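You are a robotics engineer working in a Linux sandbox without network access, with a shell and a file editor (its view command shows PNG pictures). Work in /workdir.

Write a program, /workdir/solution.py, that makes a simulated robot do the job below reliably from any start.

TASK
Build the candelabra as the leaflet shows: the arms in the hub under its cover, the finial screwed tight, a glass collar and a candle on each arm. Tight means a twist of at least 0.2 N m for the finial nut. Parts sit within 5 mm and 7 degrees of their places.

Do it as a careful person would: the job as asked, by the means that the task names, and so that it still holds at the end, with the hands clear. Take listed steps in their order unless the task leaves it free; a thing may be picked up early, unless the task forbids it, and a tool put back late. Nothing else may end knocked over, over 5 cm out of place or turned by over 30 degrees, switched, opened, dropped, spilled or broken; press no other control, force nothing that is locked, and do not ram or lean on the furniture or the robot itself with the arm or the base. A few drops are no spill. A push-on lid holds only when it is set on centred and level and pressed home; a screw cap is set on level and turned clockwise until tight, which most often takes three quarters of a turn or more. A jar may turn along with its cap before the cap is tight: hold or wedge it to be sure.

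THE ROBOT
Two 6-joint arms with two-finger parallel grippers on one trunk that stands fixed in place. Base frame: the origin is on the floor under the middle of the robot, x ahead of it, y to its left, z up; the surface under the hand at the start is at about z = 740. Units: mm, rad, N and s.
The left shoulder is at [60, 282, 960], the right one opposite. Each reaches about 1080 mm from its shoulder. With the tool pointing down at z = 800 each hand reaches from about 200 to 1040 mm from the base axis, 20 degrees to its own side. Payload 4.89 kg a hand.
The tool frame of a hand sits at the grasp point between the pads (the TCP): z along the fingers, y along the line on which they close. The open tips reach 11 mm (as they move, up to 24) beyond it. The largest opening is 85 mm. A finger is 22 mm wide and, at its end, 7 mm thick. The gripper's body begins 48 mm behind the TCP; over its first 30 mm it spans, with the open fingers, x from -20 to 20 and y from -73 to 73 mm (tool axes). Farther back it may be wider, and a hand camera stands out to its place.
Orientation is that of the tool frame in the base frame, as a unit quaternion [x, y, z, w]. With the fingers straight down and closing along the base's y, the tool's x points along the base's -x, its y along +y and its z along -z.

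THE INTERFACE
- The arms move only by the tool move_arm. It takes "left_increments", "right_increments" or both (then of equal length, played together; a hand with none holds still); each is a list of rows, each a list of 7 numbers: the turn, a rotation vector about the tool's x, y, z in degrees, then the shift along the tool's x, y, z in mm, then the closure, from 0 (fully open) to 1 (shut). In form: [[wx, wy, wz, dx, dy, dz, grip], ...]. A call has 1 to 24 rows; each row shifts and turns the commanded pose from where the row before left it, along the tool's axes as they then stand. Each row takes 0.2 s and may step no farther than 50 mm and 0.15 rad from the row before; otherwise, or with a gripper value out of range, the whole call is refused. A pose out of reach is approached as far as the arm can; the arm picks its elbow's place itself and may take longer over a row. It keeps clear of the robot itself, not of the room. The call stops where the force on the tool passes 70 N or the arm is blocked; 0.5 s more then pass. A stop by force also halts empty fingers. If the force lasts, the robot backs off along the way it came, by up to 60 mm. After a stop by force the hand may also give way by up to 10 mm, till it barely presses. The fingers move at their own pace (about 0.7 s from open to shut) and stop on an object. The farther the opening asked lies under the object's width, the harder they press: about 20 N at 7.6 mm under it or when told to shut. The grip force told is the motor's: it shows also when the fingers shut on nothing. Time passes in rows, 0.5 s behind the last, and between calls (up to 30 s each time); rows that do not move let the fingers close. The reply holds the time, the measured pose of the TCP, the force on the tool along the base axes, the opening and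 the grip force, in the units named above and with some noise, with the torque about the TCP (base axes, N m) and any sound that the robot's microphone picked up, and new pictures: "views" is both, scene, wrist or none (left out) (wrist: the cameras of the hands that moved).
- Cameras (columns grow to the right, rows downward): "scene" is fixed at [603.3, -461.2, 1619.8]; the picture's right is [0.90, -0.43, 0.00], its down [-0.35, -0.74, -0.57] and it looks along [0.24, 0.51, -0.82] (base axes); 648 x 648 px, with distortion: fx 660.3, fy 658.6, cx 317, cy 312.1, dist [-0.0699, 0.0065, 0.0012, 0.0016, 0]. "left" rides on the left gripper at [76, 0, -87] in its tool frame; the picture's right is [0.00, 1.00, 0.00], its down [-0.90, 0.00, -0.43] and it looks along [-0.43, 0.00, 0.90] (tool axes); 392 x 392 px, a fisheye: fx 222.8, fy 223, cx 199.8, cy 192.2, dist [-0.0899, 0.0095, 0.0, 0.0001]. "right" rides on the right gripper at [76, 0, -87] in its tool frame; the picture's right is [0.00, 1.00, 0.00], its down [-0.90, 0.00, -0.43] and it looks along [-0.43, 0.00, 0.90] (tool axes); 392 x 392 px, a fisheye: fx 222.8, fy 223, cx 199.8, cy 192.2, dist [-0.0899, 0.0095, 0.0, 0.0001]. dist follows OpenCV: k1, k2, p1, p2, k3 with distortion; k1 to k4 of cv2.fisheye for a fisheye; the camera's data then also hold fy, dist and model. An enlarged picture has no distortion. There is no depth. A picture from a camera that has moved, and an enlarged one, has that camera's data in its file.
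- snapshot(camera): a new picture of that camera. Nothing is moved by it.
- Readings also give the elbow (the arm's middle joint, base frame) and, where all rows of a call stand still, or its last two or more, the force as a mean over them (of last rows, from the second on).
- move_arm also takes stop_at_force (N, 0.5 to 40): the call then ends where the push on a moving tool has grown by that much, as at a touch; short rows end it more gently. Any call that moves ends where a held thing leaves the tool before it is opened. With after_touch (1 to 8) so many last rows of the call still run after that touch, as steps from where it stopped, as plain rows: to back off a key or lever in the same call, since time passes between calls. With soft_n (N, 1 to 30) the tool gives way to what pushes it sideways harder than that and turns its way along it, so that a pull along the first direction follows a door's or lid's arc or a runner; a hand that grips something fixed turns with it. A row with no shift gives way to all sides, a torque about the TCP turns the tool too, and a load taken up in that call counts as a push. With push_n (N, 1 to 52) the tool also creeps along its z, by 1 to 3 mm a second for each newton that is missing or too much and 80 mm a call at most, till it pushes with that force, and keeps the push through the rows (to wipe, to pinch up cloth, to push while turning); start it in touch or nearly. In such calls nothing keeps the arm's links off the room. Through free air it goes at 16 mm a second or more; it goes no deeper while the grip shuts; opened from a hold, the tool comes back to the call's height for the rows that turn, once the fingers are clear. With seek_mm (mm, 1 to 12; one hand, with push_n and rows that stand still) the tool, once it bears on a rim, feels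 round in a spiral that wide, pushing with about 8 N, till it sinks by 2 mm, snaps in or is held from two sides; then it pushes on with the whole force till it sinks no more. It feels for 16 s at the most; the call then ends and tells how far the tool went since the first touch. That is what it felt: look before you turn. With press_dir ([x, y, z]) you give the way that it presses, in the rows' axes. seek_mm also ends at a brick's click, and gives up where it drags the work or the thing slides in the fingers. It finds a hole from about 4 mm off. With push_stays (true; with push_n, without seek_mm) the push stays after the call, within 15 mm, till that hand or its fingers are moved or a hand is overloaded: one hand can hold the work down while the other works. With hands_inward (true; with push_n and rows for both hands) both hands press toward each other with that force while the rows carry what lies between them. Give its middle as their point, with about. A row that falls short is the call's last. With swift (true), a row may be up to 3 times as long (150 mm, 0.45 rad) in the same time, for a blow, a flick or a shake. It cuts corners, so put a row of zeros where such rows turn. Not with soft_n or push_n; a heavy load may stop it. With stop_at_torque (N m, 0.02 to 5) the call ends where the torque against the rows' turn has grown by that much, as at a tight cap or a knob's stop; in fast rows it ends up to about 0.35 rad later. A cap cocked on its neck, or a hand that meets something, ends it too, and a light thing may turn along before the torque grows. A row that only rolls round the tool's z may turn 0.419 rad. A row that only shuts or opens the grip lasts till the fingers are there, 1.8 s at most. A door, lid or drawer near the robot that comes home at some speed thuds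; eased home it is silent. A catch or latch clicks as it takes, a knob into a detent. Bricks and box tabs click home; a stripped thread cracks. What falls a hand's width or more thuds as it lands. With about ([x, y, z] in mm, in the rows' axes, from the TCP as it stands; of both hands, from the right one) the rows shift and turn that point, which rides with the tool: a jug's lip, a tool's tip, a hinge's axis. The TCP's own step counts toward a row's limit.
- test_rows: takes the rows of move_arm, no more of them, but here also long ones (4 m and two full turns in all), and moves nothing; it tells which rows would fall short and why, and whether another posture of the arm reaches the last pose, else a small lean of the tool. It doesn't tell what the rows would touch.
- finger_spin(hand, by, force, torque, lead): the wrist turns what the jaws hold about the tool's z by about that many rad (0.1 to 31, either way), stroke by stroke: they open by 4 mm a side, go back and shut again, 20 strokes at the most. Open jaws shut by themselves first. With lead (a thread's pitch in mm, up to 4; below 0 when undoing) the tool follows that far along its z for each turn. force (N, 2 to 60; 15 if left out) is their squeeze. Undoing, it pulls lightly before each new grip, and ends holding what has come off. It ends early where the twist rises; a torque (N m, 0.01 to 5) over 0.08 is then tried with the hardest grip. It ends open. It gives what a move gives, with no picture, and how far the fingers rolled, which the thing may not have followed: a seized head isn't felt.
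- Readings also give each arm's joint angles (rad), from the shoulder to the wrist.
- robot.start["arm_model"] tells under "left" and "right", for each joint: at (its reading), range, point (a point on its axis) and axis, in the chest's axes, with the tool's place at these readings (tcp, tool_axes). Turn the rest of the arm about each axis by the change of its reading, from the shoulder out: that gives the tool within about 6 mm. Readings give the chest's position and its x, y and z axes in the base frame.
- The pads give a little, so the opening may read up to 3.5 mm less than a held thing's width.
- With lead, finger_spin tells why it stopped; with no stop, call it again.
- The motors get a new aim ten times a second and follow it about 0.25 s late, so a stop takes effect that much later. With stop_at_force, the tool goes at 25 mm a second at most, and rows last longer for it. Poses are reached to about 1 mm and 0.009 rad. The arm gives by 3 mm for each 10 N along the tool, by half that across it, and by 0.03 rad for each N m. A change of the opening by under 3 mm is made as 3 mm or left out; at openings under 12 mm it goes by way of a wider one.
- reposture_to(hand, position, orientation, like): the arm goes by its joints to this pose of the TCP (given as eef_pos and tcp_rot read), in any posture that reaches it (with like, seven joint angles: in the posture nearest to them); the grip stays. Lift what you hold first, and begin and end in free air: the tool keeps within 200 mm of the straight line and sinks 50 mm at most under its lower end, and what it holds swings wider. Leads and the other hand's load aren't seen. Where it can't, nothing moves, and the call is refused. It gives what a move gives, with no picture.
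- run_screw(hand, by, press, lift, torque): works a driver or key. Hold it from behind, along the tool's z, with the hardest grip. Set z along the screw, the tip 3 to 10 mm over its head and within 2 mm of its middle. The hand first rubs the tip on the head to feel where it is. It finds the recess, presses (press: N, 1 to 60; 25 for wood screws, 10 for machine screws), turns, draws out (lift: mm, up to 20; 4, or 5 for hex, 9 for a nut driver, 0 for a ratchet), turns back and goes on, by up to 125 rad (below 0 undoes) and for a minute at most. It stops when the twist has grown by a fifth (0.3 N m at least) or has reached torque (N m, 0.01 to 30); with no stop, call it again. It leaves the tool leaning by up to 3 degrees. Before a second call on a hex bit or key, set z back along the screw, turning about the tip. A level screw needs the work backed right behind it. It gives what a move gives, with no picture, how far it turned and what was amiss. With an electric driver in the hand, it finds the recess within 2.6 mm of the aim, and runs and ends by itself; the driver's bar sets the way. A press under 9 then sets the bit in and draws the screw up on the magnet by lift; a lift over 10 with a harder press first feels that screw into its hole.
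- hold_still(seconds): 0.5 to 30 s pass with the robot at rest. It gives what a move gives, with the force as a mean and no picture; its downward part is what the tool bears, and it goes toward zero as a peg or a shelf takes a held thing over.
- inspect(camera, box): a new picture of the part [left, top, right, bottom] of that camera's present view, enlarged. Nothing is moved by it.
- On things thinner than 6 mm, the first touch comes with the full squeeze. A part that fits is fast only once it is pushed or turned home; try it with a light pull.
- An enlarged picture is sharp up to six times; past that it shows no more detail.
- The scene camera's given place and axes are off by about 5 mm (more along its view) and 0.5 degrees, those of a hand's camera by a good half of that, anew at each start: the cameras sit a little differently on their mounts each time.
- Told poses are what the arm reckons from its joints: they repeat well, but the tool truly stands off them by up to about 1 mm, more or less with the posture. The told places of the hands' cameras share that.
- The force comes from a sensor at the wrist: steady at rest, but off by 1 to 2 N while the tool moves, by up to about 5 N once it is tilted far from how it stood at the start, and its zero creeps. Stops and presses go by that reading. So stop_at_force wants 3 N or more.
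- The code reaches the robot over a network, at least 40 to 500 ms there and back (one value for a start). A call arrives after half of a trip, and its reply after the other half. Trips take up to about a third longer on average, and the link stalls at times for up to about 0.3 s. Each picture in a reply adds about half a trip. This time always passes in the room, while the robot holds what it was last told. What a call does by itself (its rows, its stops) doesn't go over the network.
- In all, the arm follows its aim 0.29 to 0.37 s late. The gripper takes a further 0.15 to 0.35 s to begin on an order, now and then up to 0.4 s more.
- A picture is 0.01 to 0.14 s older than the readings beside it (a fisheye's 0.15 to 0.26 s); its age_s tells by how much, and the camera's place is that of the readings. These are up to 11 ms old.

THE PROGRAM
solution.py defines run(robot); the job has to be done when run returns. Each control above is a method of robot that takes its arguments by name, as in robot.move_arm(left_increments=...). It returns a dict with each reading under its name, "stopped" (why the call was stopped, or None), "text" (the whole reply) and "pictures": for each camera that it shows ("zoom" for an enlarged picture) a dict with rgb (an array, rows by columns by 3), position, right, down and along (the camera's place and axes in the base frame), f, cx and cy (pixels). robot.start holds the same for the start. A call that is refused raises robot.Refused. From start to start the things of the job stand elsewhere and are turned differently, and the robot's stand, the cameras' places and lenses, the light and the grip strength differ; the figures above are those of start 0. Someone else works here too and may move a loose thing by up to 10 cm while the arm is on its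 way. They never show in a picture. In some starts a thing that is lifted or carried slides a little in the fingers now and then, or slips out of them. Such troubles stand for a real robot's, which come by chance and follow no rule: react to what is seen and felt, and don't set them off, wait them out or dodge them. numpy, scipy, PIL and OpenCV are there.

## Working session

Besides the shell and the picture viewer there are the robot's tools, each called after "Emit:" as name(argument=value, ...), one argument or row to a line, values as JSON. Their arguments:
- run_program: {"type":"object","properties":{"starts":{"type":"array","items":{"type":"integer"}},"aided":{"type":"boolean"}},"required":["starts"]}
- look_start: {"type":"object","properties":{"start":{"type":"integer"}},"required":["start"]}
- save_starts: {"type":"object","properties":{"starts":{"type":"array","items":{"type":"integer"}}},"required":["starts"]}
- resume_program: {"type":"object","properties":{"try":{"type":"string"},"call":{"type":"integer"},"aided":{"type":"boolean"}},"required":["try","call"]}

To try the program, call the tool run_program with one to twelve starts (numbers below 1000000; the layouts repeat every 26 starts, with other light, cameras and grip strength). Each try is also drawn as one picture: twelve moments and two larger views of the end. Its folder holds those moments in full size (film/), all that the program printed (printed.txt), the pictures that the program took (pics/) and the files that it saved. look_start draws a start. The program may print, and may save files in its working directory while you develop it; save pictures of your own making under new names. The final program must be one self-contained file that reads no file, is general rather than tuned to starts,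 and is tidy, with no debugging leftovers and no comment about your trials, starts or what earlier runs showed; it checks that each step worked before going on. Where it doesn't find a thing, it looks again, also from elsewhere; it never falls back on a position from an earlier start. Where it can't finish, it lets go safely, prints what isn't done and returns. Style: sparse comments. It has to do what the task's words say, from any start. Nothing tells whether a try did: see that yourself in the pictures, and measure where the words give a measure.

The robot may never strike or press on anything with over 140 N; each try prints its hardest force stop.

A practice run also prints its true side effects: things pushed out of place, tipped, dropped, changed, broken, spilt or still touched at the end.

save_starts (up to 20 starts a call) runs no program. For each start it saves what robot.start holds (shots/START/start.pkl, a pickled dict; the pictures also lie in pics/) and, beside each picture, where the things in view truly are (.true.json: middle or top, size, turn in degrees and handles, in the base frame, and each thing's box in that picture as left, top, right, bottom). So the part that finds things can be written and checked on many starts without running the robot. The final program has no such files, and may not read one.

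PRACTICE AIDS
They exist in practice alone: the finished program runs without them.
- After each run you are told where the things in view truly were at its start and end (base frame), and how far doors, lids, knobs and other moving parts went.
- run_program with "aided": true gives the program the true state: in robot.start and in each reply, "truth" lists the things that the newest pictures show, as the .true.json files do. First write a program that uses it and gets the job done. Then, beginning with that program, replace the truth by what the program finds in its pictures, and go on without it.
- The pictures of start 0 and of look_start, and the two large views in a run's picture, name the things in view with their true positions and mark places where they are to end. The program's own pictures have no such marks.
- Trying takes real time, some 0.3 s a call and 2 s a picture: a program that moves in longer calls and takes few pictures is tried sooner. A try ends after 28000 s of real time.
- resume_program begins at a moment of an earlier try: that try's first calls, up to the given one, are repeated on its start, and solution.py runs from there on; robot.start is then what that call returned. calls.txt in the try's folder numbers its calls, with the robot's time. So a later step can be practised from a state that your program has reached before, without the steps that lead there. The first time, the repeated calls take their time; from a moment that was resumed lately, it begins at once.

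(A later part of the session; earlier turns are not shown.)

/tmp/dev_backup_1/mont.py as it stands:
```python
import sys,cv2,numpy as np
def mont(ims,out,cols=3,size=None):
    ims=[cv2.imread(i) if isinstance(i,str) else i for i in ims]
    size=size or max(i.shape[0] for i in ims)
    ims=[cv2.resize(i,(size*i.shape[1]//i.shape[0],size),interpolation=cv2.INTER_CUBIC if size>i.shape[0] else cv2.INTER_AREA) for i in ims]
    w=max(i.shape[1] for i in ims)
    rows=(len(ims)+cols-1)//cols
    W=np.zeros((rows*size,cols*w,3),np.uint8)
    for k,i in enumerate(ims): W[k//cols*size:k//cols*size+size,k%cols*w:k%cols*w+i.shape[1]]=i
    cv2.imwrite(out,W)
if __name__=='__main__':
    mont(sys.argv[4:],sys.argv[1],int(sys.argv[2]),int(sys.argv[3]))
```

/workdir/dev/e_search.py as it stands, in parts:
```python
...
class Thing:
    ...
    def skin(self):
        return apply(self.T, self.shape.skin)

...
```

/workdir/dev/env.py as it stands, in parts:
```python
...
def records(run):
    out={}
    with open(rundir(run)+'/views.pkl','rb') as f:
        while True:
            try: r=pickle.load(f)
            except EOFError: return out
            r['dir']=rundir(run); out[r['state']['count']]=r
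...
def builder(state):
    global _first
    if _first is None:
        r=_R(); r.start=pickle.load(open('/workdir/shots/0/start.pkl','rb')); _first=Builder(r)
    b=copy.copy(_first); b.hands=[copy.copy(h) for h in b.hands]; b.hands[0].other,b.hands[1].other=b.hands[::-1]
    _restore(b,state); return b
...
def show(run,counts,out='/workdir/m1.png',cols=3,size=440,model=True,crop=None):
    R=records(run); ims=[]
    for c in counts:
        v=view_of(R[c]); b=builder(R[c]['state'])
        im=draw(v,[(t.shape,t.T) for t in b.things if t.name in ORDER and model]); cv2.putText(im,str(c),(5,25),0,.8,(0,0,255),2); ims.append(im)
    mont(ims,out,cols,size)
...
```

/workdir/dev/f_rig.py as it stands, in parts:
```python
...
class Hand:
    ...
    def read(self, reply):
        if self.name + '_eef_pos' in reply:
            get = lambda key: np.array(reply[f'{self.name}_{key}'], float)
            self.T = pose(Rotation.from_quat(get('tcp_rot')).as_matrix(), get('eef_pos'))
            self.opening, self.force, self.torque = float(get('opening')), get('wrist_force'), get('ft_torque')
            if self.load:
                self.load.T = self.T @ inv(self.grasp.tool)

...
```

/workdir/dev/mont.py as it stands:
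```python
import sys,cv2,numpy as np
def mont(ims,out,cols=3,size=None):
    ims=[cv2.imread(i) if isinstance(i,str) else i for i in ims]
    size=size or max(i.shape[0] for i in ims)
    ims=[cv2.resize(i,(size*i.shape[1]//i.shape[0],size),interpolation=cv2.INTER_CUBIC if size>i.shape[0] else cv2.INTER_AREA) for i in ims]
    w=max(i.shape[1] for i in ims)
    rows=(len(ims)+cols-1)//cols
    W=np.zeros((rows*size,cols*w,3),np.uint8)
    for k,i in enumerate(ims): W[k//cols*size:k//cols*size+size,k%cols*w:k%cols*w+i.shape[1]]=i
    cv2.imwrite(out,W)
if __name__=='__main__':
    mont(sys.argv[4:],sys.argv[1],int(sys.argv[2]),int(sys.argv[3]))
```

```bash
cd /workdir/dev && cat i_job.py; cat z_debug.py
```

```text
# ---------------------------------------------------------------- building

ORDER = ['foot', 'bead', 'hub'] + ['arm'] * 3 + ['cover', 'finial'] + ['collar'] * 3 + ['candle'] * 3
STACK = dict(zip(('bead', 'hub', 'cover', 'finial'), np.cumsum([SEAT, BEAD_HEIGHT, HUB_HEIGHT, COVER_HEIGHT])))
THREAD, PITCH, TIGHT, ENOUGH = 8.0, 1.25, 0.32, 0.25
LEAD = PITCH / 2 / np.pi
SAG, LONG = 2.0, ('arm', 'candle')
DEMANDS = ((1.5, 50), (0, 50), (0, 68), (-1.3, 68))


class Mover(Scout):
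    """Takes parts up, passes them on and sets them down."""

    @property
    def carrier(self):
        return next((hand for hand in self.hands if hand.load), None)

    def withdraw(self, hand):
        """Draws the hand out from among the things: upward with a load, else along its fingers."""
        if not hand.load and hand.closure > 0.99:
            self.grip(hand, hand.opening + 12)
        things = self.obstacles(hand)
        path = (above if hand.load else back)(hand.T, np.arange(0, 160, 5.0))
        path = path[:max(1, np.argmax(np.r_[hand.chain.inverse(path)[1] < 0, True]))]
        clear = np.argmax(np.r_[self.clearance(hand, path, things)[:-1] > 16, True])
        if clear:
            self.feel(hand, path[clear], 22, 5)

    def close_on(self, hand, thing, grasp):
        tool = thing.T @ grasp.tool
        self.glide(hand, back(tool, 22))
        if self.feel(hand, tool, 6, 3) and norm(hand.T[:3, 3] - tool[:3, 3]) > 2:
            raise Trouble(f'the fingers met something on the way to the {thing.name}')
        self.grip(hand, 0)
        self.note('gripped', thing.name, hand.opening, hand.force, self.last[hand.name + '_grip_force'])  #D
        if not -5 < hand.opening - grasp.width < 3:
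            raise Trouble(f'the fingers did not close well on the {thing.name}')
        hand.load, hand.grasp = thing, grasp._replace(tool=inv(thing.T) @ hand.T, kind='held')

    def take(self, thing, hand, grasp, opening):
        self.note('take', thing.name, hand.name, grasp[1:], opening, angle((thing.T @ grasp.tool)[:3, 2], -EZ), angle(grasp.tool[:3, 2], -EZ))  #D
        self.tried, self.ghosts = self.tried + [thing.T @ grasp.tool], []
        self.park(hand.other)
        self.grip(hand, opening)
        self.travel(hand, back(thing.T @ grasp.tool, APPROACH[-1]))
        self.rest()
        view = self.picture(hand, thing.middle, 2 * thing.shape.reach + 40).behind(thing.near(self.others(thing), 40))
        T = fit(thing.shape, thing.T, [view], FINE, leash(thing.shape, thing.T, (1.5, 1.5, 0.4), 1.0))
        self.note('recheck', apply(T, thing.shape.middle) - thing.middle, support(thing.shape, T, [view], 0.45))  #D
        if support(thing.shape, T, [view], 0.45) < 0.6 * SURE[thing.name]:
            raise Trouble(f'the {thing.name} is not where it was')
        thing.T, self.attitude = T, T[:3, :3]
        self.close_on(hand, thing, grasp)
        self.withdraw(hand)
        if self.clearance(hand, hand.T[None], self.obstacles(hand))[0] < 3:
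            raise Trouble(f'the {thing.name} does not come free')
        return hand

    def let_go(self, hand, opening):
        hand.load = None
        self.grip(hand, opening)
        self.glide(hand, back(hand.T, APPROACH[-1]))

    def put_down(self, hand, goal, opening):
        self.note('put down', hand.load.name, goal[:3, 3])  #D
        self.travel(hand, above(goal @ hand.grasp.tool, 25))
        if not self.feel(hand, above(goal @ hand.grasp.tool, 4), 4, 4):
            self.feel(hand, above(goal @ hand.grasp.tool, -5), 3, 0.8)
        self.note('down', hand.load.T[:3, 3], hand.force)  #D
        hand.load.T = moved(goal, (hand.load.T[:3, 3] - goal[:3, 3]) * [1, 1, 0])
        self.let_go(hand, opening)

    def lay_aside(self, hand):
        """Puts the held part on a free place of the table, if it can in the way that it lay before."""
        planner = Planner(self, hand.load, None, 0.0)
        for R in (self.attitude, *rot(EX, [0, 90, -90]), None):
            if setting := planner.aside(hand, hand.grasp, R):
                return self.put_down(hand, *setting[:2])

    def hand_over(self, giver, meeting, grasp):
        taker, thing = giver.other, giver.load
        self.note('hand over', giver.name, meeting[:3, 3], grasp[1:])  #D
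        self.travel(giver, meeting @ giver.grasp.tool)
        self.grip(taker, grasp.width + PASSING)
        self.travel(taker, back(thing.T @ grasp.tool, APPROACH[-1]))
        self.rest()
        views = [self.load_view(hand, thing) for hand in (giver, taker)]
        self.measure_load(giver, views)
        self.regrasp(giver, nudged(thing.shape, thing.T, views[1]))
        if self.clearance(taker, back(thing.T @ grasp.tool, APPROACH), giver.body(giver.T, giver.grasp.width)).min() < -1:
            raise Trouble(f'the {thing.name} has slid in the fingers')
        self.close_on(taker, thing, grasp)
        self.let_go(giver, giver.grasp.width + PASSING)
        self.park(giver)
        return taker

    def clear_off(self):
        """Sets down what is held, and takes the hands away."""
        for hand in self.hands:
            with contextlib.suppress(Trouble):
                if hand.load:
                    self.lay_aside(hand)
            with contextlib.suppress(Trouble):
                if hand.load:
                    self.feel(hand, above(hand.T, TABLE - hand.load.skin[:, 2].min()), 4, 4)
                    self.let_go(hand, hand.opening + 15)
                self.withdraw(hand)
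                self.park(hand)


class Builder(Mover):
    """Goes through the leaflet's steps."""

    def build(self):
        self.persist(self.take_stock, 4)
        self.built.append(next(thing for thing in self.things if thing.name == 'foot'))
        self.persist(self.bring_foot)
        self.checkpoint()  #D
        self.assemble()

    def assemble(self):
        for reviews in range(3):
            while self.missing():
                self.persist(self.add_part)
                self.checkpoint()  #D
            if reviews < 2:
                self.persist(self.review)
            if not self.missing():
                return

    def made(self, name):
        return [thing for thing in self.built if thing.name == name]

    def missing(self):
        return [name for k, name in enumerate(ORDER) if ORDER[:k].count(name) >= len(self.made(name))]

    def persist(self, step, attempts=10):
        self.tried = []
        for hand in self.hands:
            hand.stalls = 0
        for attempt in range(attempts):
            try:
                for hand in self.hands if attempt else ():
                    self.withdraw(hand)
                if self.carrier and attempt % 3 == 2:
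                    self.lay_aside(self.carrier)
                return step()
            except Trouble as trouble:
                print(f'Trying again, as {trouble}.')
                self.note('TROUBLE', str(trouble))  #D
                self.halt(trouble)  #D
                last = trouble
        raise last

    def bring_foot(self):
        """Stands the foot where both hands can work around it."""
        foot, hand = self.built[0], self.carrier
        if not hand:
            self.locate_work(self.free_hand(foot.middle))
        P = lattice(np.arange(self.table[0, 0] + 85, 800, 10), np.arange(-200, 400, 10), [TABLE + 4])
        gaps = np.min([thing.distance(P) for thing in self.others(foot)], 0)
        parts = np.min([norm((P - t.middle)[:, :2]) - t.shape.reach for t in self.others(foot) if t.name in ORDER], 0)
        cost = np.max([norm((P - h.chain.base)[:, :2]) for h in self.hands], 0) / 30 + \
            (np.maximum(190 - parts, 0) / 30) ** 2 + np.maximum(80 - gaps, 0)
        place = Place('foot', Thing(foot.shape, pose(p=P[np.argmin(cost)] - 4 * EZ)), pose(), 0, SPINS)
        if not hand:
            planner = Planner(self, foot, place)
            if not (plan := planner.pick(foot.T, [planner.direct], self.tried)):
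                return
            hand = self.take(foot, *plan)
        if not (setting := Planner(self, foot, place, -1).direct(hand, hand.grasp)):
            self.lay_aside(hand)
            raise Trouble('the foot cannot be set down there')
        self.put_down(hand, *setting[:2])
        self.locate_work(hand)

    def places(self, name):
        """The free places for such a part, the farthest from the hand that is likely to bring it first."""
        if name in STACK:
            return [Place(name, self.built[0], pose(p=STACK[name] * EZ), ROD_TOP - STACK[name], SPINS)]
        if name == 'arm':
            sockets = pose(rot(EZ, around(120))) @ pose(p=(SOCKET_RADIUS, 0, HUB_TOP))
            places = [Place(name, self.made('hub')[0], socket, PEG, pose()[None]) for socket in sockets]
        else:
            height = PAN if name == 'collar' else CUP_FLOOR
            places = [Place(name, arm, pose(p=(CUP, 0, height)), CUP_RIM - height, SPINS) for arm in self.made('arm')]
        places = [place for place in places if all(norm(place.point - thing.T[:3, 3]) > 15 for thing in self.made(name))]
        return sorted(places, key=lambda place: -norm(place.point - self.hands[1].chain.base))

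    def add_part(self):
        name, count = self.missing()[0], len(self.built)
        for _ in range(5):
            if self.carrier and self.carrier.load.name != name:
                self.lay_aside(self.carrier)
            elif hand := self.carrier or self.fetch(name):
                self.deliver(hand)
            if len(self.built) > count:
                if name == 'finial':
                    self.tighten()
                return
        raise Trouble(f'the {name} did not get to its place')

    def loose(self, name):
        things = [thing for thing in self.things if thing.name == name and thing not in self.built]
        return sorted(things, key=lambda thing: (not thing.lost, -round(thing.skin[:, 2].max() / 15), thing.middle[0]))

    def plan(self, thing, demands):
        for (gap, lean), place in itertools.product(demands, self.places(thing.name)):
            planner = Planner(self, thing, place, gap)
            ways = planner.direct, planner.by_table, planner.by_hands, planner.by_both
            if plan := planner.pick(thing.T, ways, self.tried, lean):
                return plan
        return None

    def fetch(self, name):
        """Takes up such a part and returns the hand; or None, if one sat in its place already or had to be freed first."""
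        for thing in self.loose(name):
            place = min(self.places(name), key=lambda place: norm(place.point - thing.T[:3, 3]))
            if norm((place.point - thing.T[:3, 3])[:2]) < 40 and thing.T[2, 3] > place.point[2] - 10:
                self.locate_work(self.free_hand(place.point))
                if self.examine_on(thing, place) and place.holds(thing):
                    return self.accept(thing, place)
            elif not thing.lost:
                thing.lost = not self.examine(thing)
            if thing.lost:
                thing = self.recover(thing)
            if plan := self.plan(thing, DEMANDS):
                return self.take(thing, *plan)
        if not any(self.make_way(thing) for thing in self.loose(name)):
            raise Trouble(f'no {name} can be grasped')
        return None

    def make_way(self, thing):
        """Lays aside a loose part that keeps the hands from the thing. Tells whether there was one."""
        near = [other for other in thing.near(self.others(*self.built), 110) if other.name in ORDER]
        blocker = None
        for other in sorted(near, key=lambda other: other.distance(thing.skin).min()):
            other.lost = True
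            if self.plan(thing, DEMANDS[1:2]):
                blocker = other
                break
        for other in near:
            other.lost = False
        if not blocker:
            return False
        if not self.examine(blocker):
            return bool(self.recover(blocker))
        planner = Planner(self, blocker, None, 0.0)
        if plan := planner.pick(blocker.T, [planner.aside], self.tried, 68):
            self.lay_aside(self.take(blocker, *plan))
        return bool(plan)

    def deliver(self, hand):
        thing = hand.load
        for _ in range(3):
            planners = [Planner(self, thing, place, gap) for place in self.places(thing.name) for gap in (1.5, 0, -1.3)]
            for planner in planners:
                if setting := planner.direct(hand, hand.grasp):
                    return self.set_on(hand, planner.place, *setting[:2])
            for planner in planners:
                if setting := planner.by_table(hand, hand.grasp):
                    return self.put_down(hand, *setting[:2])
                if passing := planner.by_hands(hand, hand.grasp) or planner.by_both(hand, hand.grasp):
                    break
            else:
                break
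            hand = self.hand_over(hand, *passing[:2])
        self.lay_aside(hand)
        raise Trouble(f'the {thing.name} cannot be brought to its place in this grasp')

    def set_on(self, hand, place, goal, opening):
        thing, spin, self.ghosts = hand.load, inv(place.seat.T) @ goal, place.ghosts(hand.load.shape)
        self.note('set on', thing.name, hand.name, goal[:3, 3], opening, angle((goal @ hand.grasp.tool)[:3, 2], -EZ))  #D
        self.travel(hand, place.lifted(spin, place.depth + HOVER) @ hand.grasp.tool)
        if not (plain := self.line_up(hand, place)):
            self.line_up_helped(hand, place, spin)
        for attempt in range(3):
            self.glide(hand, place.lifted(spin, place.depth + 6) @ hand.grasp.tool, 15)
            if attempt or not plain or thing.name in LONG:
                self.line_up_helped(hand, place, spin)
                self.glide(hand, place.lifted(spin, place.depth + 4) @ hand.grasp.tool)
            self.checkpoint('hover', spin=spin, opening=opening)  #D
            if self.lower(hand, place, spin):
                break
            self.feel(hand, above(hand.T, place.depth + 4 - place.height(thing)), 10, 4)
        else:
            raise Trouble(f'the {thing.name} does not go on')
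        thing.T = place.lifted(spin, THREAD * (thing.name == 'finial')) @ pose(rot(EY, SAG * (thing.name == 'arm')))
        self.let_go(hand, opening)
        self.confirm(hand, thing)
        self.accept(thing, place)
        self.park(hand.other)

    def accept(self, thing, place):
        thing.seat, self.ghosts = place.seat, []
        self.built.append(thing)

    def anchors(self, hand, place):
        """The built parts by which the place is measured, and the things that hide them."""
        anchors = [place.seat] + [part for part in self.built[-1:] if place.name in STACK and part.name in STACK]
        return anchors, [hand.load] + [part for part in self.built if part not in anchors]

    def line_up(self, hand, place):
        """Measures the held part and its seat with the hand's own camera, and tells whether both are plain to it."""
        anchors, screens = self.anchors(hand, place)
        self.rest()
        if not self.check_load(hand, self.load_view(hand, hand.load)):
            return False
        view = self.picture(hand, place.point + (place.depth - 10) * EZ, 130)
        return self.track(anchors, [view.behind(screens)], place.name not in LONG)

    def line_up_helped(self, hand, place, spin):
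        """Measures the held part against its seat, with the other hand's camera looking on from the side."""
        thing, helper, (anchors, screens) = hand.load, hand.other, self.anchors(hand, place)
        entry, gap = place.point + place.depth * EZ, max(place.height(thing) - place.depth, 0)
        seated, near = place.lifted(spin, np.array([0, place.depth + 6]))
        hiding = hand.body(near @ hand.grasp.tool, hand.opening) + [Thing(thing.shape, near)] + self.built
        swept = [limb for T in back(seated @ hand.grasp.tool, APPROACH[::5]) for limb in hand.body(T, 85)]
        eye = apply(near @ hand.grasp.tool, hand.mount[:3, 3])
        if not self.aim(helper, entry + 3 * EZ, 25, [eye], hiding, (50, 62, 72), avoid=swept):
            return
        views = [self.picture(helper, entry + (5 + 0.7 * gap) * EZ, 110 + 1.5 * gap), self.picture(hand, entry, 150)]
        for _ in range(2):
            if not self.track(anchors, [view.behind(screens) for view in views]):
                self.locate_work(helper)
                raise Trouble(f'the {place.seat.name} was not where it had been')
            views = [self.aligned(view, anchors, screens) or view for view in views]
        if gap > 20:
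            views[1] = self.load_view(hand, thing)
        self.measure_load(hand, [view.behind(self.built) for view in views])
        tools = place.lifted(spin, np.linspace(0, place.depth + gap, 7)) @ hand.grasp.tool
        if room(hand, tools, hand.opening, self.others(thing)).min() < -3:
            raise Trouble(f'the {thing.name} has slid in the fingers')

    def lower(self, hand, place, spin):
        """Slides the held part down to its seat, feeling for the hole if it meets the rim. Tells whether it got there."""
        thing = hand.load
        home = 2.8 + THREAD * (thing.name == 'finial')
        marks = np.unique(np.r_[np.arange(-7, 5, 1.0), np.arange(5, place.depth - 5, 4.0), np.arange(-5, 5, 1.0) + place.depth])[::-1]
        for force in (4, 8, 8):
            self.follow(hand, place.lifted(spin, marks[marks < place.height(thing)]) @ hand.grasp.tool, stop_at_force=force)
            self.note('lowered', place.height(thing), hand.force, hand.torque)  #D
            if place.height(thing) < home:
                return True
            if force > 4 and place.height(thing) > place.depth - 2.5:
                self.call('move_arm', **{hand.name + '_increments': [[0, 0, 0, 0, 0, 0, 1]] * 3}, push_n=8, seek_mm=4,
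                          press_dir=(-EZ @ hand.T[:3, :3]).tolist())
                self.note('sought', inv(place.lifted(spin, 0)) @ thing.T[:, 3], self.last['stopped'])  #D
                if place.height(thing) > place.depth - 2.5:
                    break
                hand.grasp = hand.grasp._replace(tool=inv(place.lifted(spin, place.height(thing))) @ hand.T)
                if place.height(thing) < home:
                    return True
        return False

    def confirm(self, hand, thing):
        """Checks that the part, just let go, is where it should be."""
        self.rest()
        view = self.picture(hand, thing.middle, 2 * thing.shape.reach + 50).behind(thing.near(self.built, 100))
        ties = [tie_point(np.zeros(3), axis, thing.T[:3, 3], 0.8) for axis in np.eye(3)] + leash(thing.shape, thing.T, 20, 2)
        for T in fit(thing.shape, thing.T, [view], (3,) + FINE, ties), nudged(thing.shape, thing.T, view):
            score, off = support(thing.shape, T, [view], 0.45), T[:3, 3] - thing.T[:3, 3]
            self.note('confirm', thing.name, off, np.degrees(turn_between(thing.T, T)), score)  #D
            if score > SEATED[thing.name] and norm(off) < 2.5:
                break
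        else:
            raise Trouble(f'the {thing.name} does not seem to sit in its place')
        if thing.name == 'arm':
            thing.T = turned(thing.T, turn_between(thing.T, T) * EZ, thing.T[:3, 3])
        self.compare(thing)  #D

    def tighten(self):
        """Spins the finial down its thread until the wrist feels the torque. Till then it doesn't count as built."""
        finial, place = self.built.pop(), self.places('finial')[0]
        planner, grasp = Planner(self, finial, place, 0.3), next(g for g in grasps(finial.shape) if g.kind == (6, 0))
        hands = [hand for hand in self.hands if planner.direct(hand, grasp)]
        if not hands:
            raise Trouble('the finial is out of reach')
        hand = min(hands, key=lambda hand: norm(hand.T[:3, 3] - finial.middle))
        goal, opening, _ = planner.direct(hand, grasp)
        spin, height = inv(place.seat.T) @ goal, np.clip(place.height(finial), 0, THREAD)
        self.park(hand.other)
        self.grip(hand, opening)
        self.travel(hand, back(place.lifted(spin, height) @ grasp.tool, APPROACH[-1]))
        self.rest()
        view = self.picture(hand, finial.middle, 110).behind(self.made('arm') + self.made('hub'))
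        if not self.track([place.seat, *self.made('cover'), finial], [view]):
            raise Trouble('the finial is not where it was')
        self.glide(hand, back(place.lifted(spin, height) @ grasp.tool, 25))
        for _ in range(6):
            finial.T = place.lifted(spin, max(height, 0))
            self.feel(hand, pose(hand.T[:3, :3], (finial.T @ grasp.tool)[:3, 3]), 6, 3)
            reply = self.call('finger_spin', hand=hand.name, by=float(np.clip(height / LEAD + 6, 4, 31)), force=25,
                              torque=TIGHT if height > -1 else ENOUGH, lead=PITCH)
            height -= LEAD * abs(reply['fingers rolled'])
            self.note('spin', height, reply['stopped'], hand.T[:3, 3], hand.opening)  #D
            if 'torque' in (reply['stopped'] or ''):
                break
        else:
            raise Trouble('the finial does not get tight')
        if height > 3:
            self.call('finger_spin', hand=hand.name, by=float((height - THREAD) / LEAD - 3), force=60, lead=-PITCH)
            self.let_go(hand, opening)
            raise Trouble('the finial jammed high on its thread')
        finial.T = place.lifted(spin, 0)
        self.let_go(hand, opening)
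        self.confirm(hand, finial)
        self.accept(finial, place)
        self.locate_work(hand)

    def review(self):
        """Looks the finished candelabra over, and takes the parts that don't seem to be on it off the list."""
        views = self.look_around(self.free_hand(self.built[0].middle), self.made('finial')[0].middle, 300, 2)
        for thing in self.made('candle') + self.made('collar'):
            seen = [view.behind([part for part in self.built if part is not thing]) for view in views]
            T = fit(thing.shape, thing.T, seen, FINE, leash(thing.shape, thing.T, 1.5, 1))
            self.note('review', thing.name, T[:3, 3] - thing.T[:3, 3], support(thing.shape, T, seen))  #D
            if support(thing.shape, T, seen) < 0.15 or norm(T[:3, 3] - thing.T[:3, 3]) > 4.5:
                self.built.remove(thing)


def run(robot):
    builder = Builder(robot)
    try:
        builder.build()
        print('The candelabra is built.')
    except Trouble as trouble:
        print(f'Stopped, as {trouble}. Not done: {", ".join(builder.missing()) or "the last look"}.')
    builder.clear_off()


# ================================================================ development only
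import pickle, time, traceback, os
np.set_printoptions(precision=2, suppress=True, linewidth=200)
_T0 = time.time()
_NAMES = {'candelabra foot': 'foot', 'glass bead': 'bead', 'arm hub': 'hub', 'candelabra arm': 'arm', 'hub cover': 'cover',
          'glass collar': 'collar', 'finial nut': 'finial', 'short candle': 'candle'}
Rig.count, Rig.truth, Rig.clock, Rig.base_count = 0, (), 0.0, 0

def _fmt(x):
    if isinstance(x, (float, np.floating)): return f'{x:.2f}'
    if isinstance(x, np.ndarray): return '[' + ' '.join(f'{v:.2f}' for v in x.ravel()) + ']'
    if isinstance(x, (list, tuple)): return '(' + ', '.join(_fmt(v) for v in x) + ')'
    return str(x)

def _note(self, *a):
    with open('log.txt', 'a') as f:
        f.write(f'{self.count:4d} {time.time() - _T0:5.0f}s ' + ' '.join(_fmt(x) for x in a) + '\n')

def _trace(self, control, arguments, reply):
    self.count += 1; self.last = reply
    self.clock = reply.get('time_s', self.clock)
    if reply.get('truth') and control == 'inspect': self.truth = reply['truth']
    with open('trace.txt', 'a') as f:
        a = {k: (len(v) if k.endswith('increments') else v) for k, v in arguments.items() if k != 'box'}
        h = arguments.get('hand') or arguments.get('camera') or ('left' if 'left_increments' in arguments else 'right' if 'right_increments' in arguments else None)
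        f.write(f"{self.count} t={self.clock} {control} {a} " + (' '.join(f"{reply.get(h + '_' + k)}" for k in ('eef_pos', 'wrist_force', 'ft_torque', 'opening')) if h and control != 'inspect' else '') + f" {reply.get('stopped') or ''} "
                + ' | '.join(l for l in reply['text'].split('\n') if not l.startswith(('left_', 'right_', 'time_s', 'chest', 'truth')))[:300] * (control != 'inspect') + '\n')

def _state(self):
    ix = lambda t: None if t is None or t not in self.things else self.things.index(t)
    return dict(count=self.count, clock=self.clock, table=self.table, things=[(t.name, t.T, t.score, t.lost, ix(t.seat)) for t in self.things],
                built=[ix(t) for t in self.built], hands=[(h.T, h.opening, h.mount, h.closure, ix(h.load), h.grasp and tuple(h.grasp)) for h in self.hands])

def _restore(self, s):
    self.count, self.table = s['count'], s['table']
    self.things = [Thing(self.kit[n], T) for n, T, *_ in s['things']]
    for t, (_, _, t.score, t.lost, k) in zip(self.things, s['things']):
        t.seat = None if k is None else self.things[k]
    self.built = [self.things[k] for k in s['built']]
    for h, (h.T, h.opening, h.mount, h.closure, k, g) in zip(self.hands, s['hands']):
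        h.load, h.grasp = None if k is None else self.things[k], g and Grasp(*g)
    self.tried, self.attitude = [], np.eye(3)

def _keep(self, view, hand):
    with open('views.pkl', 'ab') as f:
        pickle.dump(dict(state=_state(self), hand=hand.name, f=view.f, cx=view.centre[0], cy=view.centre[1], camera=view.camera,
                         truth=self.truth, jpg=cv2.imencode('.webp', view.rgb, [cv2.IMWRITE_WEBP_QUALITY, 101])[1] if KEEP_RGB else None), f)

def _checkpoint(self, tag='step', **extra):
    pickle.dump(dict(_state(self), start=self.first, extra=extra, tag=tag), open(f'state_{self.count}.pkl', 'wb'))
    self.note('CHECKPOINT', tag, len(self.built), 't=', self.clock)
    self.extra = extra
    if STOP(self, tag): raise SystemExit

def _compare(self, thing):
    c = [t for t in self.truth if _NAMES.get(t['name']) == thing.name]
    if c:
        t = min(c, key=lambda t: norm(thing.middle - t['centre']))
        self.note('   truth', thing.name, 'at', thing.middle, 'err', thing.middle - t['centre'], 'tilt', angle(thing.T[:3, 2], EZ), t['tilt'], 'yaw', heading(thing.T[:3, 0]), t['yaw'])

def _halt(self, trouble):
    self.troubles = getattr(self, 'troubles', 0) + 1
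    _checkpoint(self, 'trouble')
    if self.troubles > MAX_TROUBLES: raise SystemExit

Rig.note, Rig.trace, Rig.keep, Rig.checkpoint, Rig.compare, Rig.halt = _note, _trace, _keep, _checkpoint, _compare, _halt
RESUME, MAX_TROUBLES, KEEP_RGB, EXPERIMENT = None, 99, False, None
STOP = lambda self, tag: False

class _Start:
    def __init__(self, robot, start): self.__dict__.update(robot=robot, start=start)
    def __getattr__(self, k): return getattr(self.robot, k)

def run(robot):
    b = None
    try:
        if RESUME:
            s = pickle.load(open(RESUME, 'rb'))
            b = Builder(_Start(robot, s['start'])); b.first = s['start']; _restore(b, s)
            for h in b.hands: h.read(robot.start)
            if EXPERIMENT: EXPERIMENT(b, s['extra'])
            else: b.assemble()
        else:
            b = Builder(robot)
            b.first = {k: v for k, v in robot.start.items() if k not in ('pictures', 'truth')}
            b.first['pictures'] = {k: {a: x for a, x in p.items() if a != 'rgb'} for k, p in robot.start['pictures'].items()}
            EXPERIMENT(b, {}) if EXPERIMENT else b.build()
        b.clear_off(); print('BUILT', len(b.built), f'{time.time() - _T0:.0f}s')
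    except SystemExit:
        print('halted at', len(b.built), f'{time.time() - _T0:.0f}s')
    except Trouble as e:
        b.clear_off(); print('GAVE UP', len(b.built), e)
    except Exception:
        print(traceback.format_exc()[-1200:])
```

```bash
cd /workdir && grep -n "found\|examined\|TROUBLE" runs/027_start31/log.txt | cut -c1-200 | head -70; cat runs/027_start31/printed.txt | head -20
```

```text
1:  34    48s found leaflet [1070.42 -70.60 875.92] 0.61
2:  34    89s found tray [804.04 -343.56 752.92] 0.37
3:  34    91s found rack [827.41 225.15 756.34] 0.35
4:  34   107s found foot [847.91 -99.75 822.76] 0.45
5:  34   137s found collar [808.36 -245.75 757.78] 0.51
6:  34   137s found collar [804.07 -343.65 758.27] 0.51
7:  34   138s found collar [781.45 -436.50 757.38] 0.46
8:  34   138s found bead [665.16 107.19 763.26] 0.39
9:  34   138s found cover [655.40 -391.10 754.42] 0.35
10:  40   151s examined cover (([656.41 -390.16 755.55], 9.50, 0.54), ([656.41 -390.15 755.54], 9.50, 0.54), ([657.65 -390.63 742.89], 176.35, 0.08))
12:  40   169s found hub [661.27 320.84 762.45] 0.50
13:  40   185s found candle [886.69 -421.31 796.26] 0.50
14:  40   186s found candle [888.81 -346.42 796.81] 0.47
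15:  40   186s found candle [891.31 -271.57 796.58] 0.42
16:  40   242s found arm [1002.94 268.32 755.15] 0.20
17:  47   262s examined arm (([1002.33 268.65 754.75], 85.20, 0.35), ([1002.33 268.65 754.75], 85.20, 0.35), ([989.58 301.85 753.37], 73.98, 0.06))
19:  47   293s found arm [794.27 195.88 763.86] 0.19
20:  53   318s examined arm (([794.33 196.56 762.14], 85.07, 0.28), ([794.33 196.56 762.14], 85.08, 0.28), ([770.10 224.33 765.40], 77.53, 0.07))
21:  56   326s examined arm (([794.38 196.54 762.27], 85.05, 0.29), ([794.38 196.54 762.26], 85.05, 0.29), ([774.12 232.39 759.20], 70.55, 0.07))
23:  56   340s found arm [806.63 304.34 753.31] 0.11
24:  62   360s examined arm (([809.25 302.61 765.00], 89.22, 0.12), ([807.43 285.51 774.91], 25.80, 0.06), ([835.96 310.62 765.26], 56.47, 0.05))
25:  65   374s examined arm (([808.93 303.88 767.47], 88.82, 0.13), ([809.29 301.34 759.20], 89.50, 0.14), ([806.70 285.83 776.50], 25.50, 0.06))
26:  65   386s found arm [599.86 -333.29 769.20] 0.11
27:  72   405s examined arm (([607.35 -394.82 745.17], 26.09, 0.09), ([604.33 -328.61 748.90], 8.24, 0.08), ([606.15 -373.62 725.02], 12.37, 0.07))
28:  72   420s found arm [597.57 -473.93 753.96] 0.11
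29:  78   435s examined arm (([596.12 -477.70 775.68], 19.31, 0.07))
30:  78   446s found arm [826.43 315.44 766.15] 0.10
31:  85   468s examined arm (([809.32 301.84 764.19], 89.27, 0.13), ([840.82 303.69 767.28], 111.75, 0.09), ([826.76 312.26 765.15], 63.17, 0.07))
32:  88   482s examined arm (([809.34 301.45 761.24], 89.98, 0.10), ([825.29 316.38 770.03], 66.86, 0.07), ([823.52 315.11 766.55], 51.25, 0.05))
33:  88   492s found arm [761.33 304.47 774.18] 0.10
34:  94   506s examined arm (([779.15 280.02 762.15], 76.77, 0.07))
35: 124   545s found arm [803.27 309.87 757.29] 0.13
36: 130   563s examined arm (([803.32 311.70 755.81], 75.63, 0.10), ([803.67 308.18 752.31], 77.71, 0.10), ([828.42 313.69 757.28], 65.74, 0.06))
37: 130   573s found arm [830.60 316.02 762.73] 0.09
38: 136   590s examined arm (([807.33 307.66 764.10], 78.99, 0.11), ([826.90 318.45 770.12], 26.09, 0.05), ([832.62 309.11 765.13], 73.69, 0.06))
39: 139   603s examined arm (([808.25 306.40 764.34], 73.85, 0.09), ([826.76 273.51 788.40], 5.47, 0.05), ([836.12 312.68 762.66], 62.19, 0.05))
40: 139   614s found arm [765.84 302.18 775.15] 0.08
41: 145   631s examined arm (([808.88 295.83 765.70], 88.71, 0.18), ([803.29 311.32 754.42], 75.56, 0.09), ([781.03 280.69 763.48], 87.21, 0.07))
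42: 148   644s examined arm (([810.37 299.76 776.52], 54.04, 0.07), ([777.76 279.65 763.21], 81.34, 0.08), ([763.24 299.88 781.36], 18.57, 0.05))
43: 148   655s found arm [732.79 302.78 755.88] 0.11
44: 154   672s examined arm (([778.15 277.12 760.77], 77.28, 0.07))
45: 154   689s found arm [781.97 269.71 763.71] 0.08
46: 160   707s examined arm (([807.95 303.29 761.76], 86.02, 0.15), ([818.90 290.02 776.75], 23.20, 0.07), ([777.57 282.52 763.39], 80.00, 0.09))
47: 163   719s examined arm (([809.97 301.15 771.90], 89.66, 0.34), ([773.52 275.35 763.78], 70.40, 0.06), ([776.05 272.59 771.40], 90.59, 0.04))
49: 163   725s found finial [956.24 -244.33 755.62] 0.18
50: 170   737s examined finial (([955.84 -244.39 754.02], 89.91, 0.42), ([955.83 -244.39 754.03], 89.89, 0.41), ([956.99 -223.72 762.01], 68.50, 0.09))
61: 204   772s examined bead (([665.86 107.48 764.42], 0.02, 0.59))
74: 223   794s TROUBLE forced bead
77: 237   807s examined on bead [0.73 -0.83 0.20] 0.01 0.49
79: 245   815s examined hub (([638.10 269.93 761.99], 0.04, 0.61), ([642.19 278.04 763.66], 148.04, 0.08), ([659.25 282.83 774.98], 19.36, 0.05))
92: 264   840s TROUBLE forced hub
95: 278   862s examined on hub [-0.53 -0.69 0.45] 0.03 0.49
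97: 286   876s examined arm (([794.54 196.04 762.41], 85.37, 0.33), ([794.54 196.04 762.41], 85.37, 0.33), ([769.14 225.51 758.07], 94.35, 0.08))
122: 324   941s TROUBLE forced arm
125: 338   954s examined on arm [0.47 -0.13 -0.76] 3.70 0.33
127: 345   964s examined arm (([809.98 300.72 771.42], 90.36, 0.29), ([809.30 302.01 764.65], 89.75, 0.13), ([844.96 298.66 762.15], 65.83, 0.09))
152: 390  1041s examined arm (([1002.14 268.57 754.28], 84.30, 0.34), ([1002.14 268.57 754.28], 84.30, 0.34), ([980.85 299.78 746.37], 107.21, 0.05))
178: 438  1128s examined cover (([655.83 -390.48 755.30], 10.89, 0.52), ([655.83 -390.47 755.30], 10.91, 0.52), ([657.71 -384.08 759.87], 150.98, 0.05))
190: 457  1154s TROUBLE forced cover
199: 470  1168s examined on cover [-0.91 -0.49 0.40] 0.02 0.43
201: 476  1174s examined finial (([955.84 -244.24 754.10], 90.18, 0.44), ([955.84 -244.24 754.10], 90.16, 0.44), ([952.49 -260.49 766.66], 83.97, 0.14))
217: 507  1224s TROUBLE forced finial
226: 521  1239s examined on finial [-0.25 -1.04 7.05] 0.00 0.24
233: 536  1415s TROUBLE forced finial
242: 549  1428s examined on finial [0.11 -0.53 0.73] 0.00 0.22
256: 575  1527s examined collar (([780.64 -436.36 758.04], 0.01, 0.67), ([780.64 -436.36 758.04], 0.02, 0.67), ([777.83 -435.67 756.74], 171.41, 0.16))
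268: 592  1547s TROUBLE forced collar
277: 605  1560s examined on collar [0.30 -0.78 -0.01] 0.02 0.49
279: 611  1565s examined collar (([804.17 -343.80 757.85], 0.01, 0.65), ([804.17 -343.80 757.85], 0.01, 0.65), ([804.15 -344.17 763.92], 177.43, 0.15))
292: 635  1595s examined collar (([807.78 -245.69 757.98], 0.04, 0.67), ([807.78 -245.69 757.98], 0.04, 0.67), ([807.17 -247.97 757.60], 171.11, 0.15))
Trying again, as forced bead.
Trying again, as forced hub.
Trying again, as forced arm.
Trying again, as forced cover.
Trying again, as forced finial.
Trying again, as forced finial.
Trying again, as forced collar.
Trying again, as forced candle.
BUILT 14 1809s
```

```bash
cd /workdir && cat dev/env.py; cat dev/reexamine.py
```

```text
import sys,glob,pickle,time,json,os
sys.path.insert(0,'/workdir/dev')
for _f in sorted(glob.glob('/workdir/dev/[a-j]_*.py'))+['/workdir/dev/z_debug.py']: exec(compile(open(_f).read(),_f,'exec'))
from mont import mont
Rig.note=lambda self,*a: print(*[_fmt(x) for x in a])
class _R:
    class Refused(Exception): pass
def rundir(run): return run if isinstance(run,str) and '/' in run else glob.glob(f'/workdir/runs/{run}*')[0]
@functools.lru_cache(None)
def records(run):
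    out={}
    with open(rundir(run)+'/views.pkl','rb') as f:
        while True:
            try: r=pickle.load(f)
            except EOFError: return out
            r['dir']=rundir(run); out[r['state']['count']]=r
_first=None
def builder(state):
    global _first
    if _first is None:
        r=_R(); r.start=pickle.load(open('/workdir/shots/0/start.pkl','rb')); _first=Builder(r)
    b=copy.copy(_first); b.hands=[copy.copy(h) for h in b.hands]; b.hands[0].other,b.hands[1].other=b.hands[::-1]
    _restore(b,state); return b
def pic_of(r):
    fs=sorted(glob.glob(r['dir']+'/pics/*_zoom.png'),key=lambda f:int(os.path.basename(f).split('_')[0]))
    k=sorted(records(r['dir'])).index(r['state']['count'])
    return cv2.imread(fs[k])[...,::-1].copy()
def view_of(r):
    b=builder(r['state']); h=b.hands[HANDS.index(r['hand'])]
    return View(dict(r,rgb=pic_of(r)),r['camera']).behind(h.body()[:1]+h.other.body())
def draw(view,items,scale=1,crop=None):
    im=cv2.resize(view.rgb[...,::-1],None,fx=scale,fy=scale,interpolation=cv2.INTER_CUBIC)
    U=[]
    for shape,T in items:
        P,N,w,o,_=view.edges(shape,T)
        uv=(view.project(P)[0]+.5)*scale-.5; U.append(uv)
        for u,oo in zip(uv,o): cv2.circle(im,(int(round(u[0])),int(round(u[1]))),1,(0,255,0) if oo else (255,255,0),-1)
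    if crop and len(np.concatenate(U)):
        U=np.concatenate(U); c=(U.min(0)+U.max(0))/2; r=(U.max(0)-U.min(0)).max()/2*crop+5
        im=cv2.getRectSubPix(im,(int(2*r),int(2*r)),tuple(c))
    return im
def show(run,counts,out='/workdir/m1.png',cols=3,size=440,model=True,crop=None):
    R=records(run); ims=[]
    for c in counts:
        v=view_of(R[c]); b=builder(R[c]['state'])
        im=draw(v,[(t.shape,t.T) for t in b.things if t.name in ORDER and model]); cv2.putText(im,str(c),(5,25),0,.8,(0,0,255),2); ims.append(im)
    mont(ims,out,cols,size)
def replay_examine(run,counts,name):
    R=records(run); b=builder(R[counts[0]]['state']); V=[view_of(R[c]) for c in counts]; b.truth=R[counts[-1]]['truth']
    P=V[0].eye+0; ray=unit(V[0].rays(V[0].size/2))
    thing=min([t for t in b.things if t.name==name],key=lambda t:norm(np.cross(t.middle-P,ray)))
    it=iter([V[:2],V[2:3],V[3:]]); b.look_around=lambda *a,**k: next(it); b.grip=lambda *a:None
    return b,thing,V,b.examine(thing)
"""replays the close looks of runs: reexamine.py names run..."""
exec(open('/workdir/dev/env.py').read())
import re
Rig.note=lambda *a: None
for run in sys.argv[2:]:
    R=records(run); L=open(rundir(run)+'/log.txt').read().splitlines(); ks=sorted(R); done=set(); last=None; out=[]
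    for i,l in enumerate(L):
        w=l.split()
        if w[2]=='found': last=np.array(re.search(r'\[(.*)\]',l)[1].split(),float)
        if w[2]!='examined' or w[3] not in sys.argv[1] or w[3]=='on': continue
        c=int(w[0]); j=ks.index(c)
        if ks[j-1] in done: continue
        done.add(c); cs=[ks[j-1],c]
        if i+1<len(L) and L[i+1].split()[2:4]==['examined',w[3]] and int(L[i+1].split()[0])==ks[j+1]: cs.append(ks[j+1])
        V=[view_of(R[k]) for k in cs]; b=builder(R[cs[0]]['state'])
        rays=[unit(v.rays(v.size/2)) for v in V]; A=[np.eye(3)-np.outer(r,r) for r in rays]
        P=np.linalg.solve(sum(A),sum(a@v.eye for a,v in zip(A,V)))
        mine=[t for t in b.things if t.name==w[3] and norm(t.middle-P)<65]
        if mine: t=min(mine,key=lambda t:norm(t.middle-P))
        else:
            sh=b.kit[w[3]]; t=Thing(sh,pose(p=(last if last is not None and norm(last-P)<40 else P)-sh.middle))
        it=iter([V[:2],V[2:3]]); b.look_around=lambda *a,**k: next(it,[])
        t0=time.time(); ok=b.examine(t)
        tr=[x['centre'] for k in cs for x in R[k]['truth'] if _NAMES.get(x['name'])==w[3]]
        err=min([norm(t.middle-x) for x in tr],default=999)
        out.append(f"{c}{w[3][:2]}:{'Y' if ok else 'n'}"+(f"{t.score:.2f}" if ok else '')+(f"({support(t.shape,t.T,without(V,[o for o in t.near(b.things,100)],b.table,True),.45):.2f})" if ok else '')+f"/{err:.0f}")
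    print(run,' '.join(out),flush=True)
```

```bash
cd /workdir && cat > /tmp/a.py <<'E'
exec(open('/workdir/dev/env.py').read())
R=records('027_start31'); ks=sorted(R); print([k for k in ks if 55<k<170])
print([t for t in R[163]['truth'] if 'arm' in t['name']])
show('027_start31',[59,62,65,160,163,157],model=False,cols=3,size=440)
E
python3 /tmp/a.py
```

```text
[56, 59, 62, 65, 69, 72, 75, 78, 82, 85, 88, 91, 94, 97, 98, 101, 102, 105, 106, 110, 111, 114, 115, 118, 119, 122, 123, 127, 130, 133, 136, 139, 142, 145, 148, 151, 154, 157, 160, 163, 167]
[{'name': 'arm hub', 'centre': [638.0, 270.0, 761.0], 'size': [58.0, 58.0, 41.0], 'yaw': 177.0, 'tilt': 0, 'foot_top_z': [740.0, 781.0]}, {'name': 'candelabra arm', 'centre': [1001.0, 269.0, 753.0], 'size': [103.0, 36.0, 64.0], 'yaw': -120.0, 'tilt': 85, 'foot_top_z': [726.0, 780.0]}, {'name': 'candelabra arm', 'centre': [810.0, 301.0, 770.0], 'size': [103.0, 36.0, 64.0], 'yaw': -128.0, 'tilt': 90, 'foot_top_z': [745.0, 795.0]}, {'name': 'candelabra arm', 'centre': [793.0, 196.0, 761.0], 'size': [103.0, 36.0, 64.0], 'yaw': -100.0, 'tilt': 85, 'foot_top_z': [734.0, 788.0]}]
```

View /workdir/m1.png

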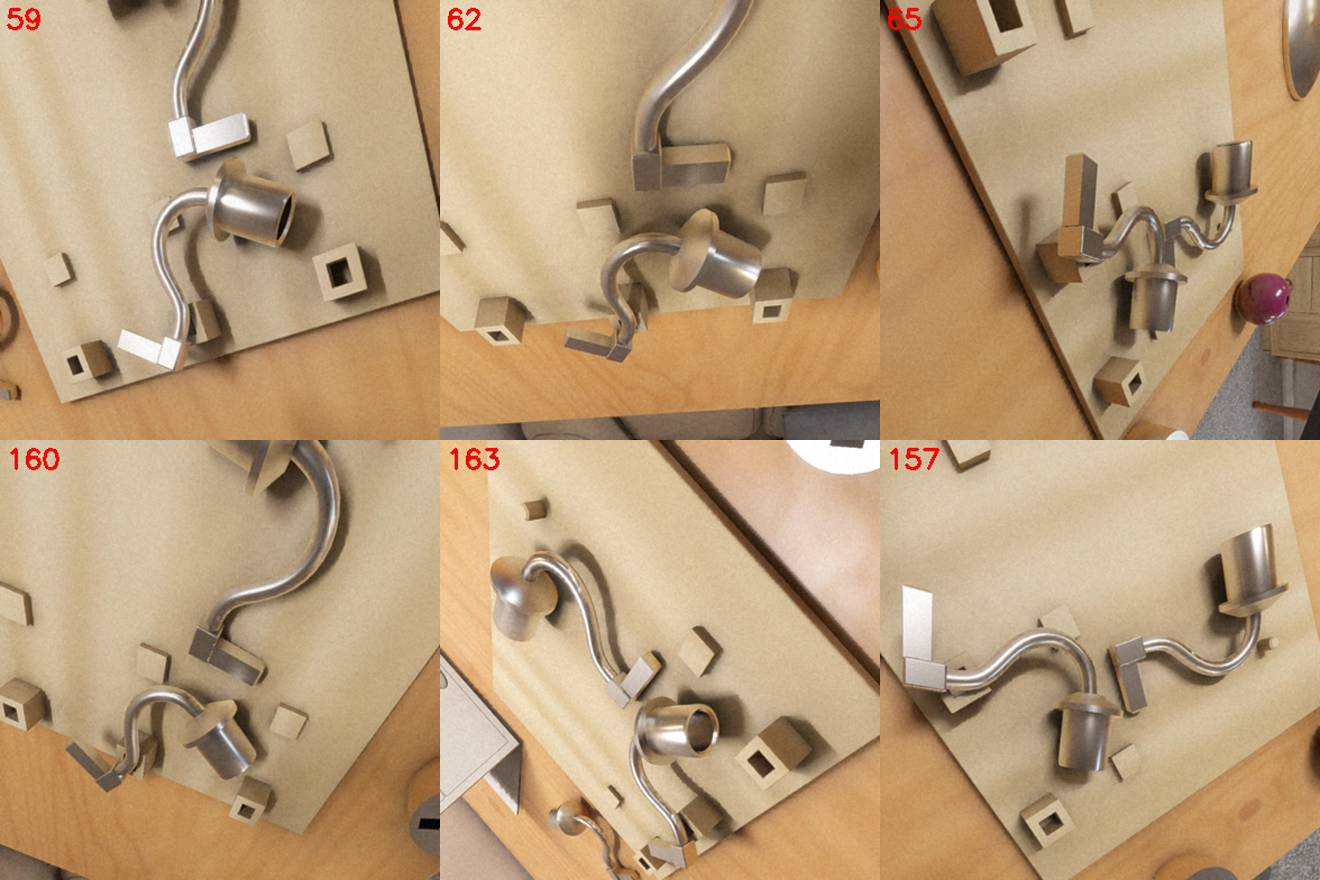

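```bash
cd /workdir && cat > /tmp/a.py <<'E'
exec(open('/workdir/dev/env.py').read())
import re
# attitudes of all loose arms met so far, as roll/pitch, and heights
seen={}
for d in sorted(glob.glob('/workdir/runs/02[2-7]_start*')):
    n=int(d.split('start')[1])%26
    fs=sorted(glob.glob(d+'/state_*.pkl'),key=lambda f:int(re.findall(r'_(\d+)\.pkl',f)[0]))
    if not fs or n in seen: continue
    s=pickle.load(open(fs[0],'rb')); b=builder(s); seen[n]=1
    out=[]
    for t in b.things:
        if t.name=='arm':
            R=t.T[:3,:3]; pitch=np.degrees(np.arcsin(R[2,0])); roll=np.degrees(np.arctan2(R[2,1],R[2,2]))
            out.append(f'roll {roll:6.1f} pitch {pitch:5.1f} low {t.skin[:,2].min():.0f}')
    print(n,' | '.join(out))
E
python3 /tmp/a.py
```

```text
3 roll   85.8 pitch   0.5 low 739 | roll    0.0 pitch   3.1 low 749 | roll   85.4 pitch   7.7 low 748
4 roll  -49.3 pitch  -1.9 low 740 | roll  -56.4 pitch -12.1 low 746 | roll   85.2 pitch   7.4 low 740
5 roll  -85.3 pitch   7.5 low 748 | roll  -85.2 pitch   7.4 low 740 | roll   89.7 pitch   3.2 low 748
10 roll    3.3 pitch  -0.9 low 752 | roll    0.3 pitch  -0.6 low 753 | roll   57.0 pitch -11.0 low 747
11 roll  -48.2 pitch  -2.1 low 741 | roll   -0.1 pitch  -1.1 low 740 | roll   -0.2 pitch  -0.5 low 753
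12 roll   85.0 pitch   7.8 low 740 | roll    0.1 pitch  -0.9 low 754 | roll   56.8 pitch   1.3 low 748
0 roll  -89.6 pitch   3.8 low 740 | roll    0.2 pitch  -0.2 low 752 | roll -100.9 pitch   6.5 low 739
6 roll    0.4 pitch   6.9 low 739 | roll    0.5 pitch  -0.6 low 740 | roll    0.1 pitch  -0.6 low 752
7 roll    0.8 pitch   5.8 low 742 | roll   -0.2 pitch   5.8 low 741 | roll    0.0 pitch  -0.7 low 753
8 roll   85.4 pitch   1.9 low 739 | roll   85.3 pitch   7.6 low 740 | roll    0.5 pitch  -0.4 low 752
9 roll    0.1 pitch  -1.3 low 740 | roll    0.2 pitch  -0.5 low 753
1 roll   -0.2 pitch   5.9 low 740 | roll   85.6 pitch   2.1 low 740 | roll   -0.2 pitch  -0.1 low 752
2 roll   85.3 pitch   2.2 low 740 | roll   -0.2 pitch   5.9 low 740 | roll  -85.4 pitch   7.5 low 748
```

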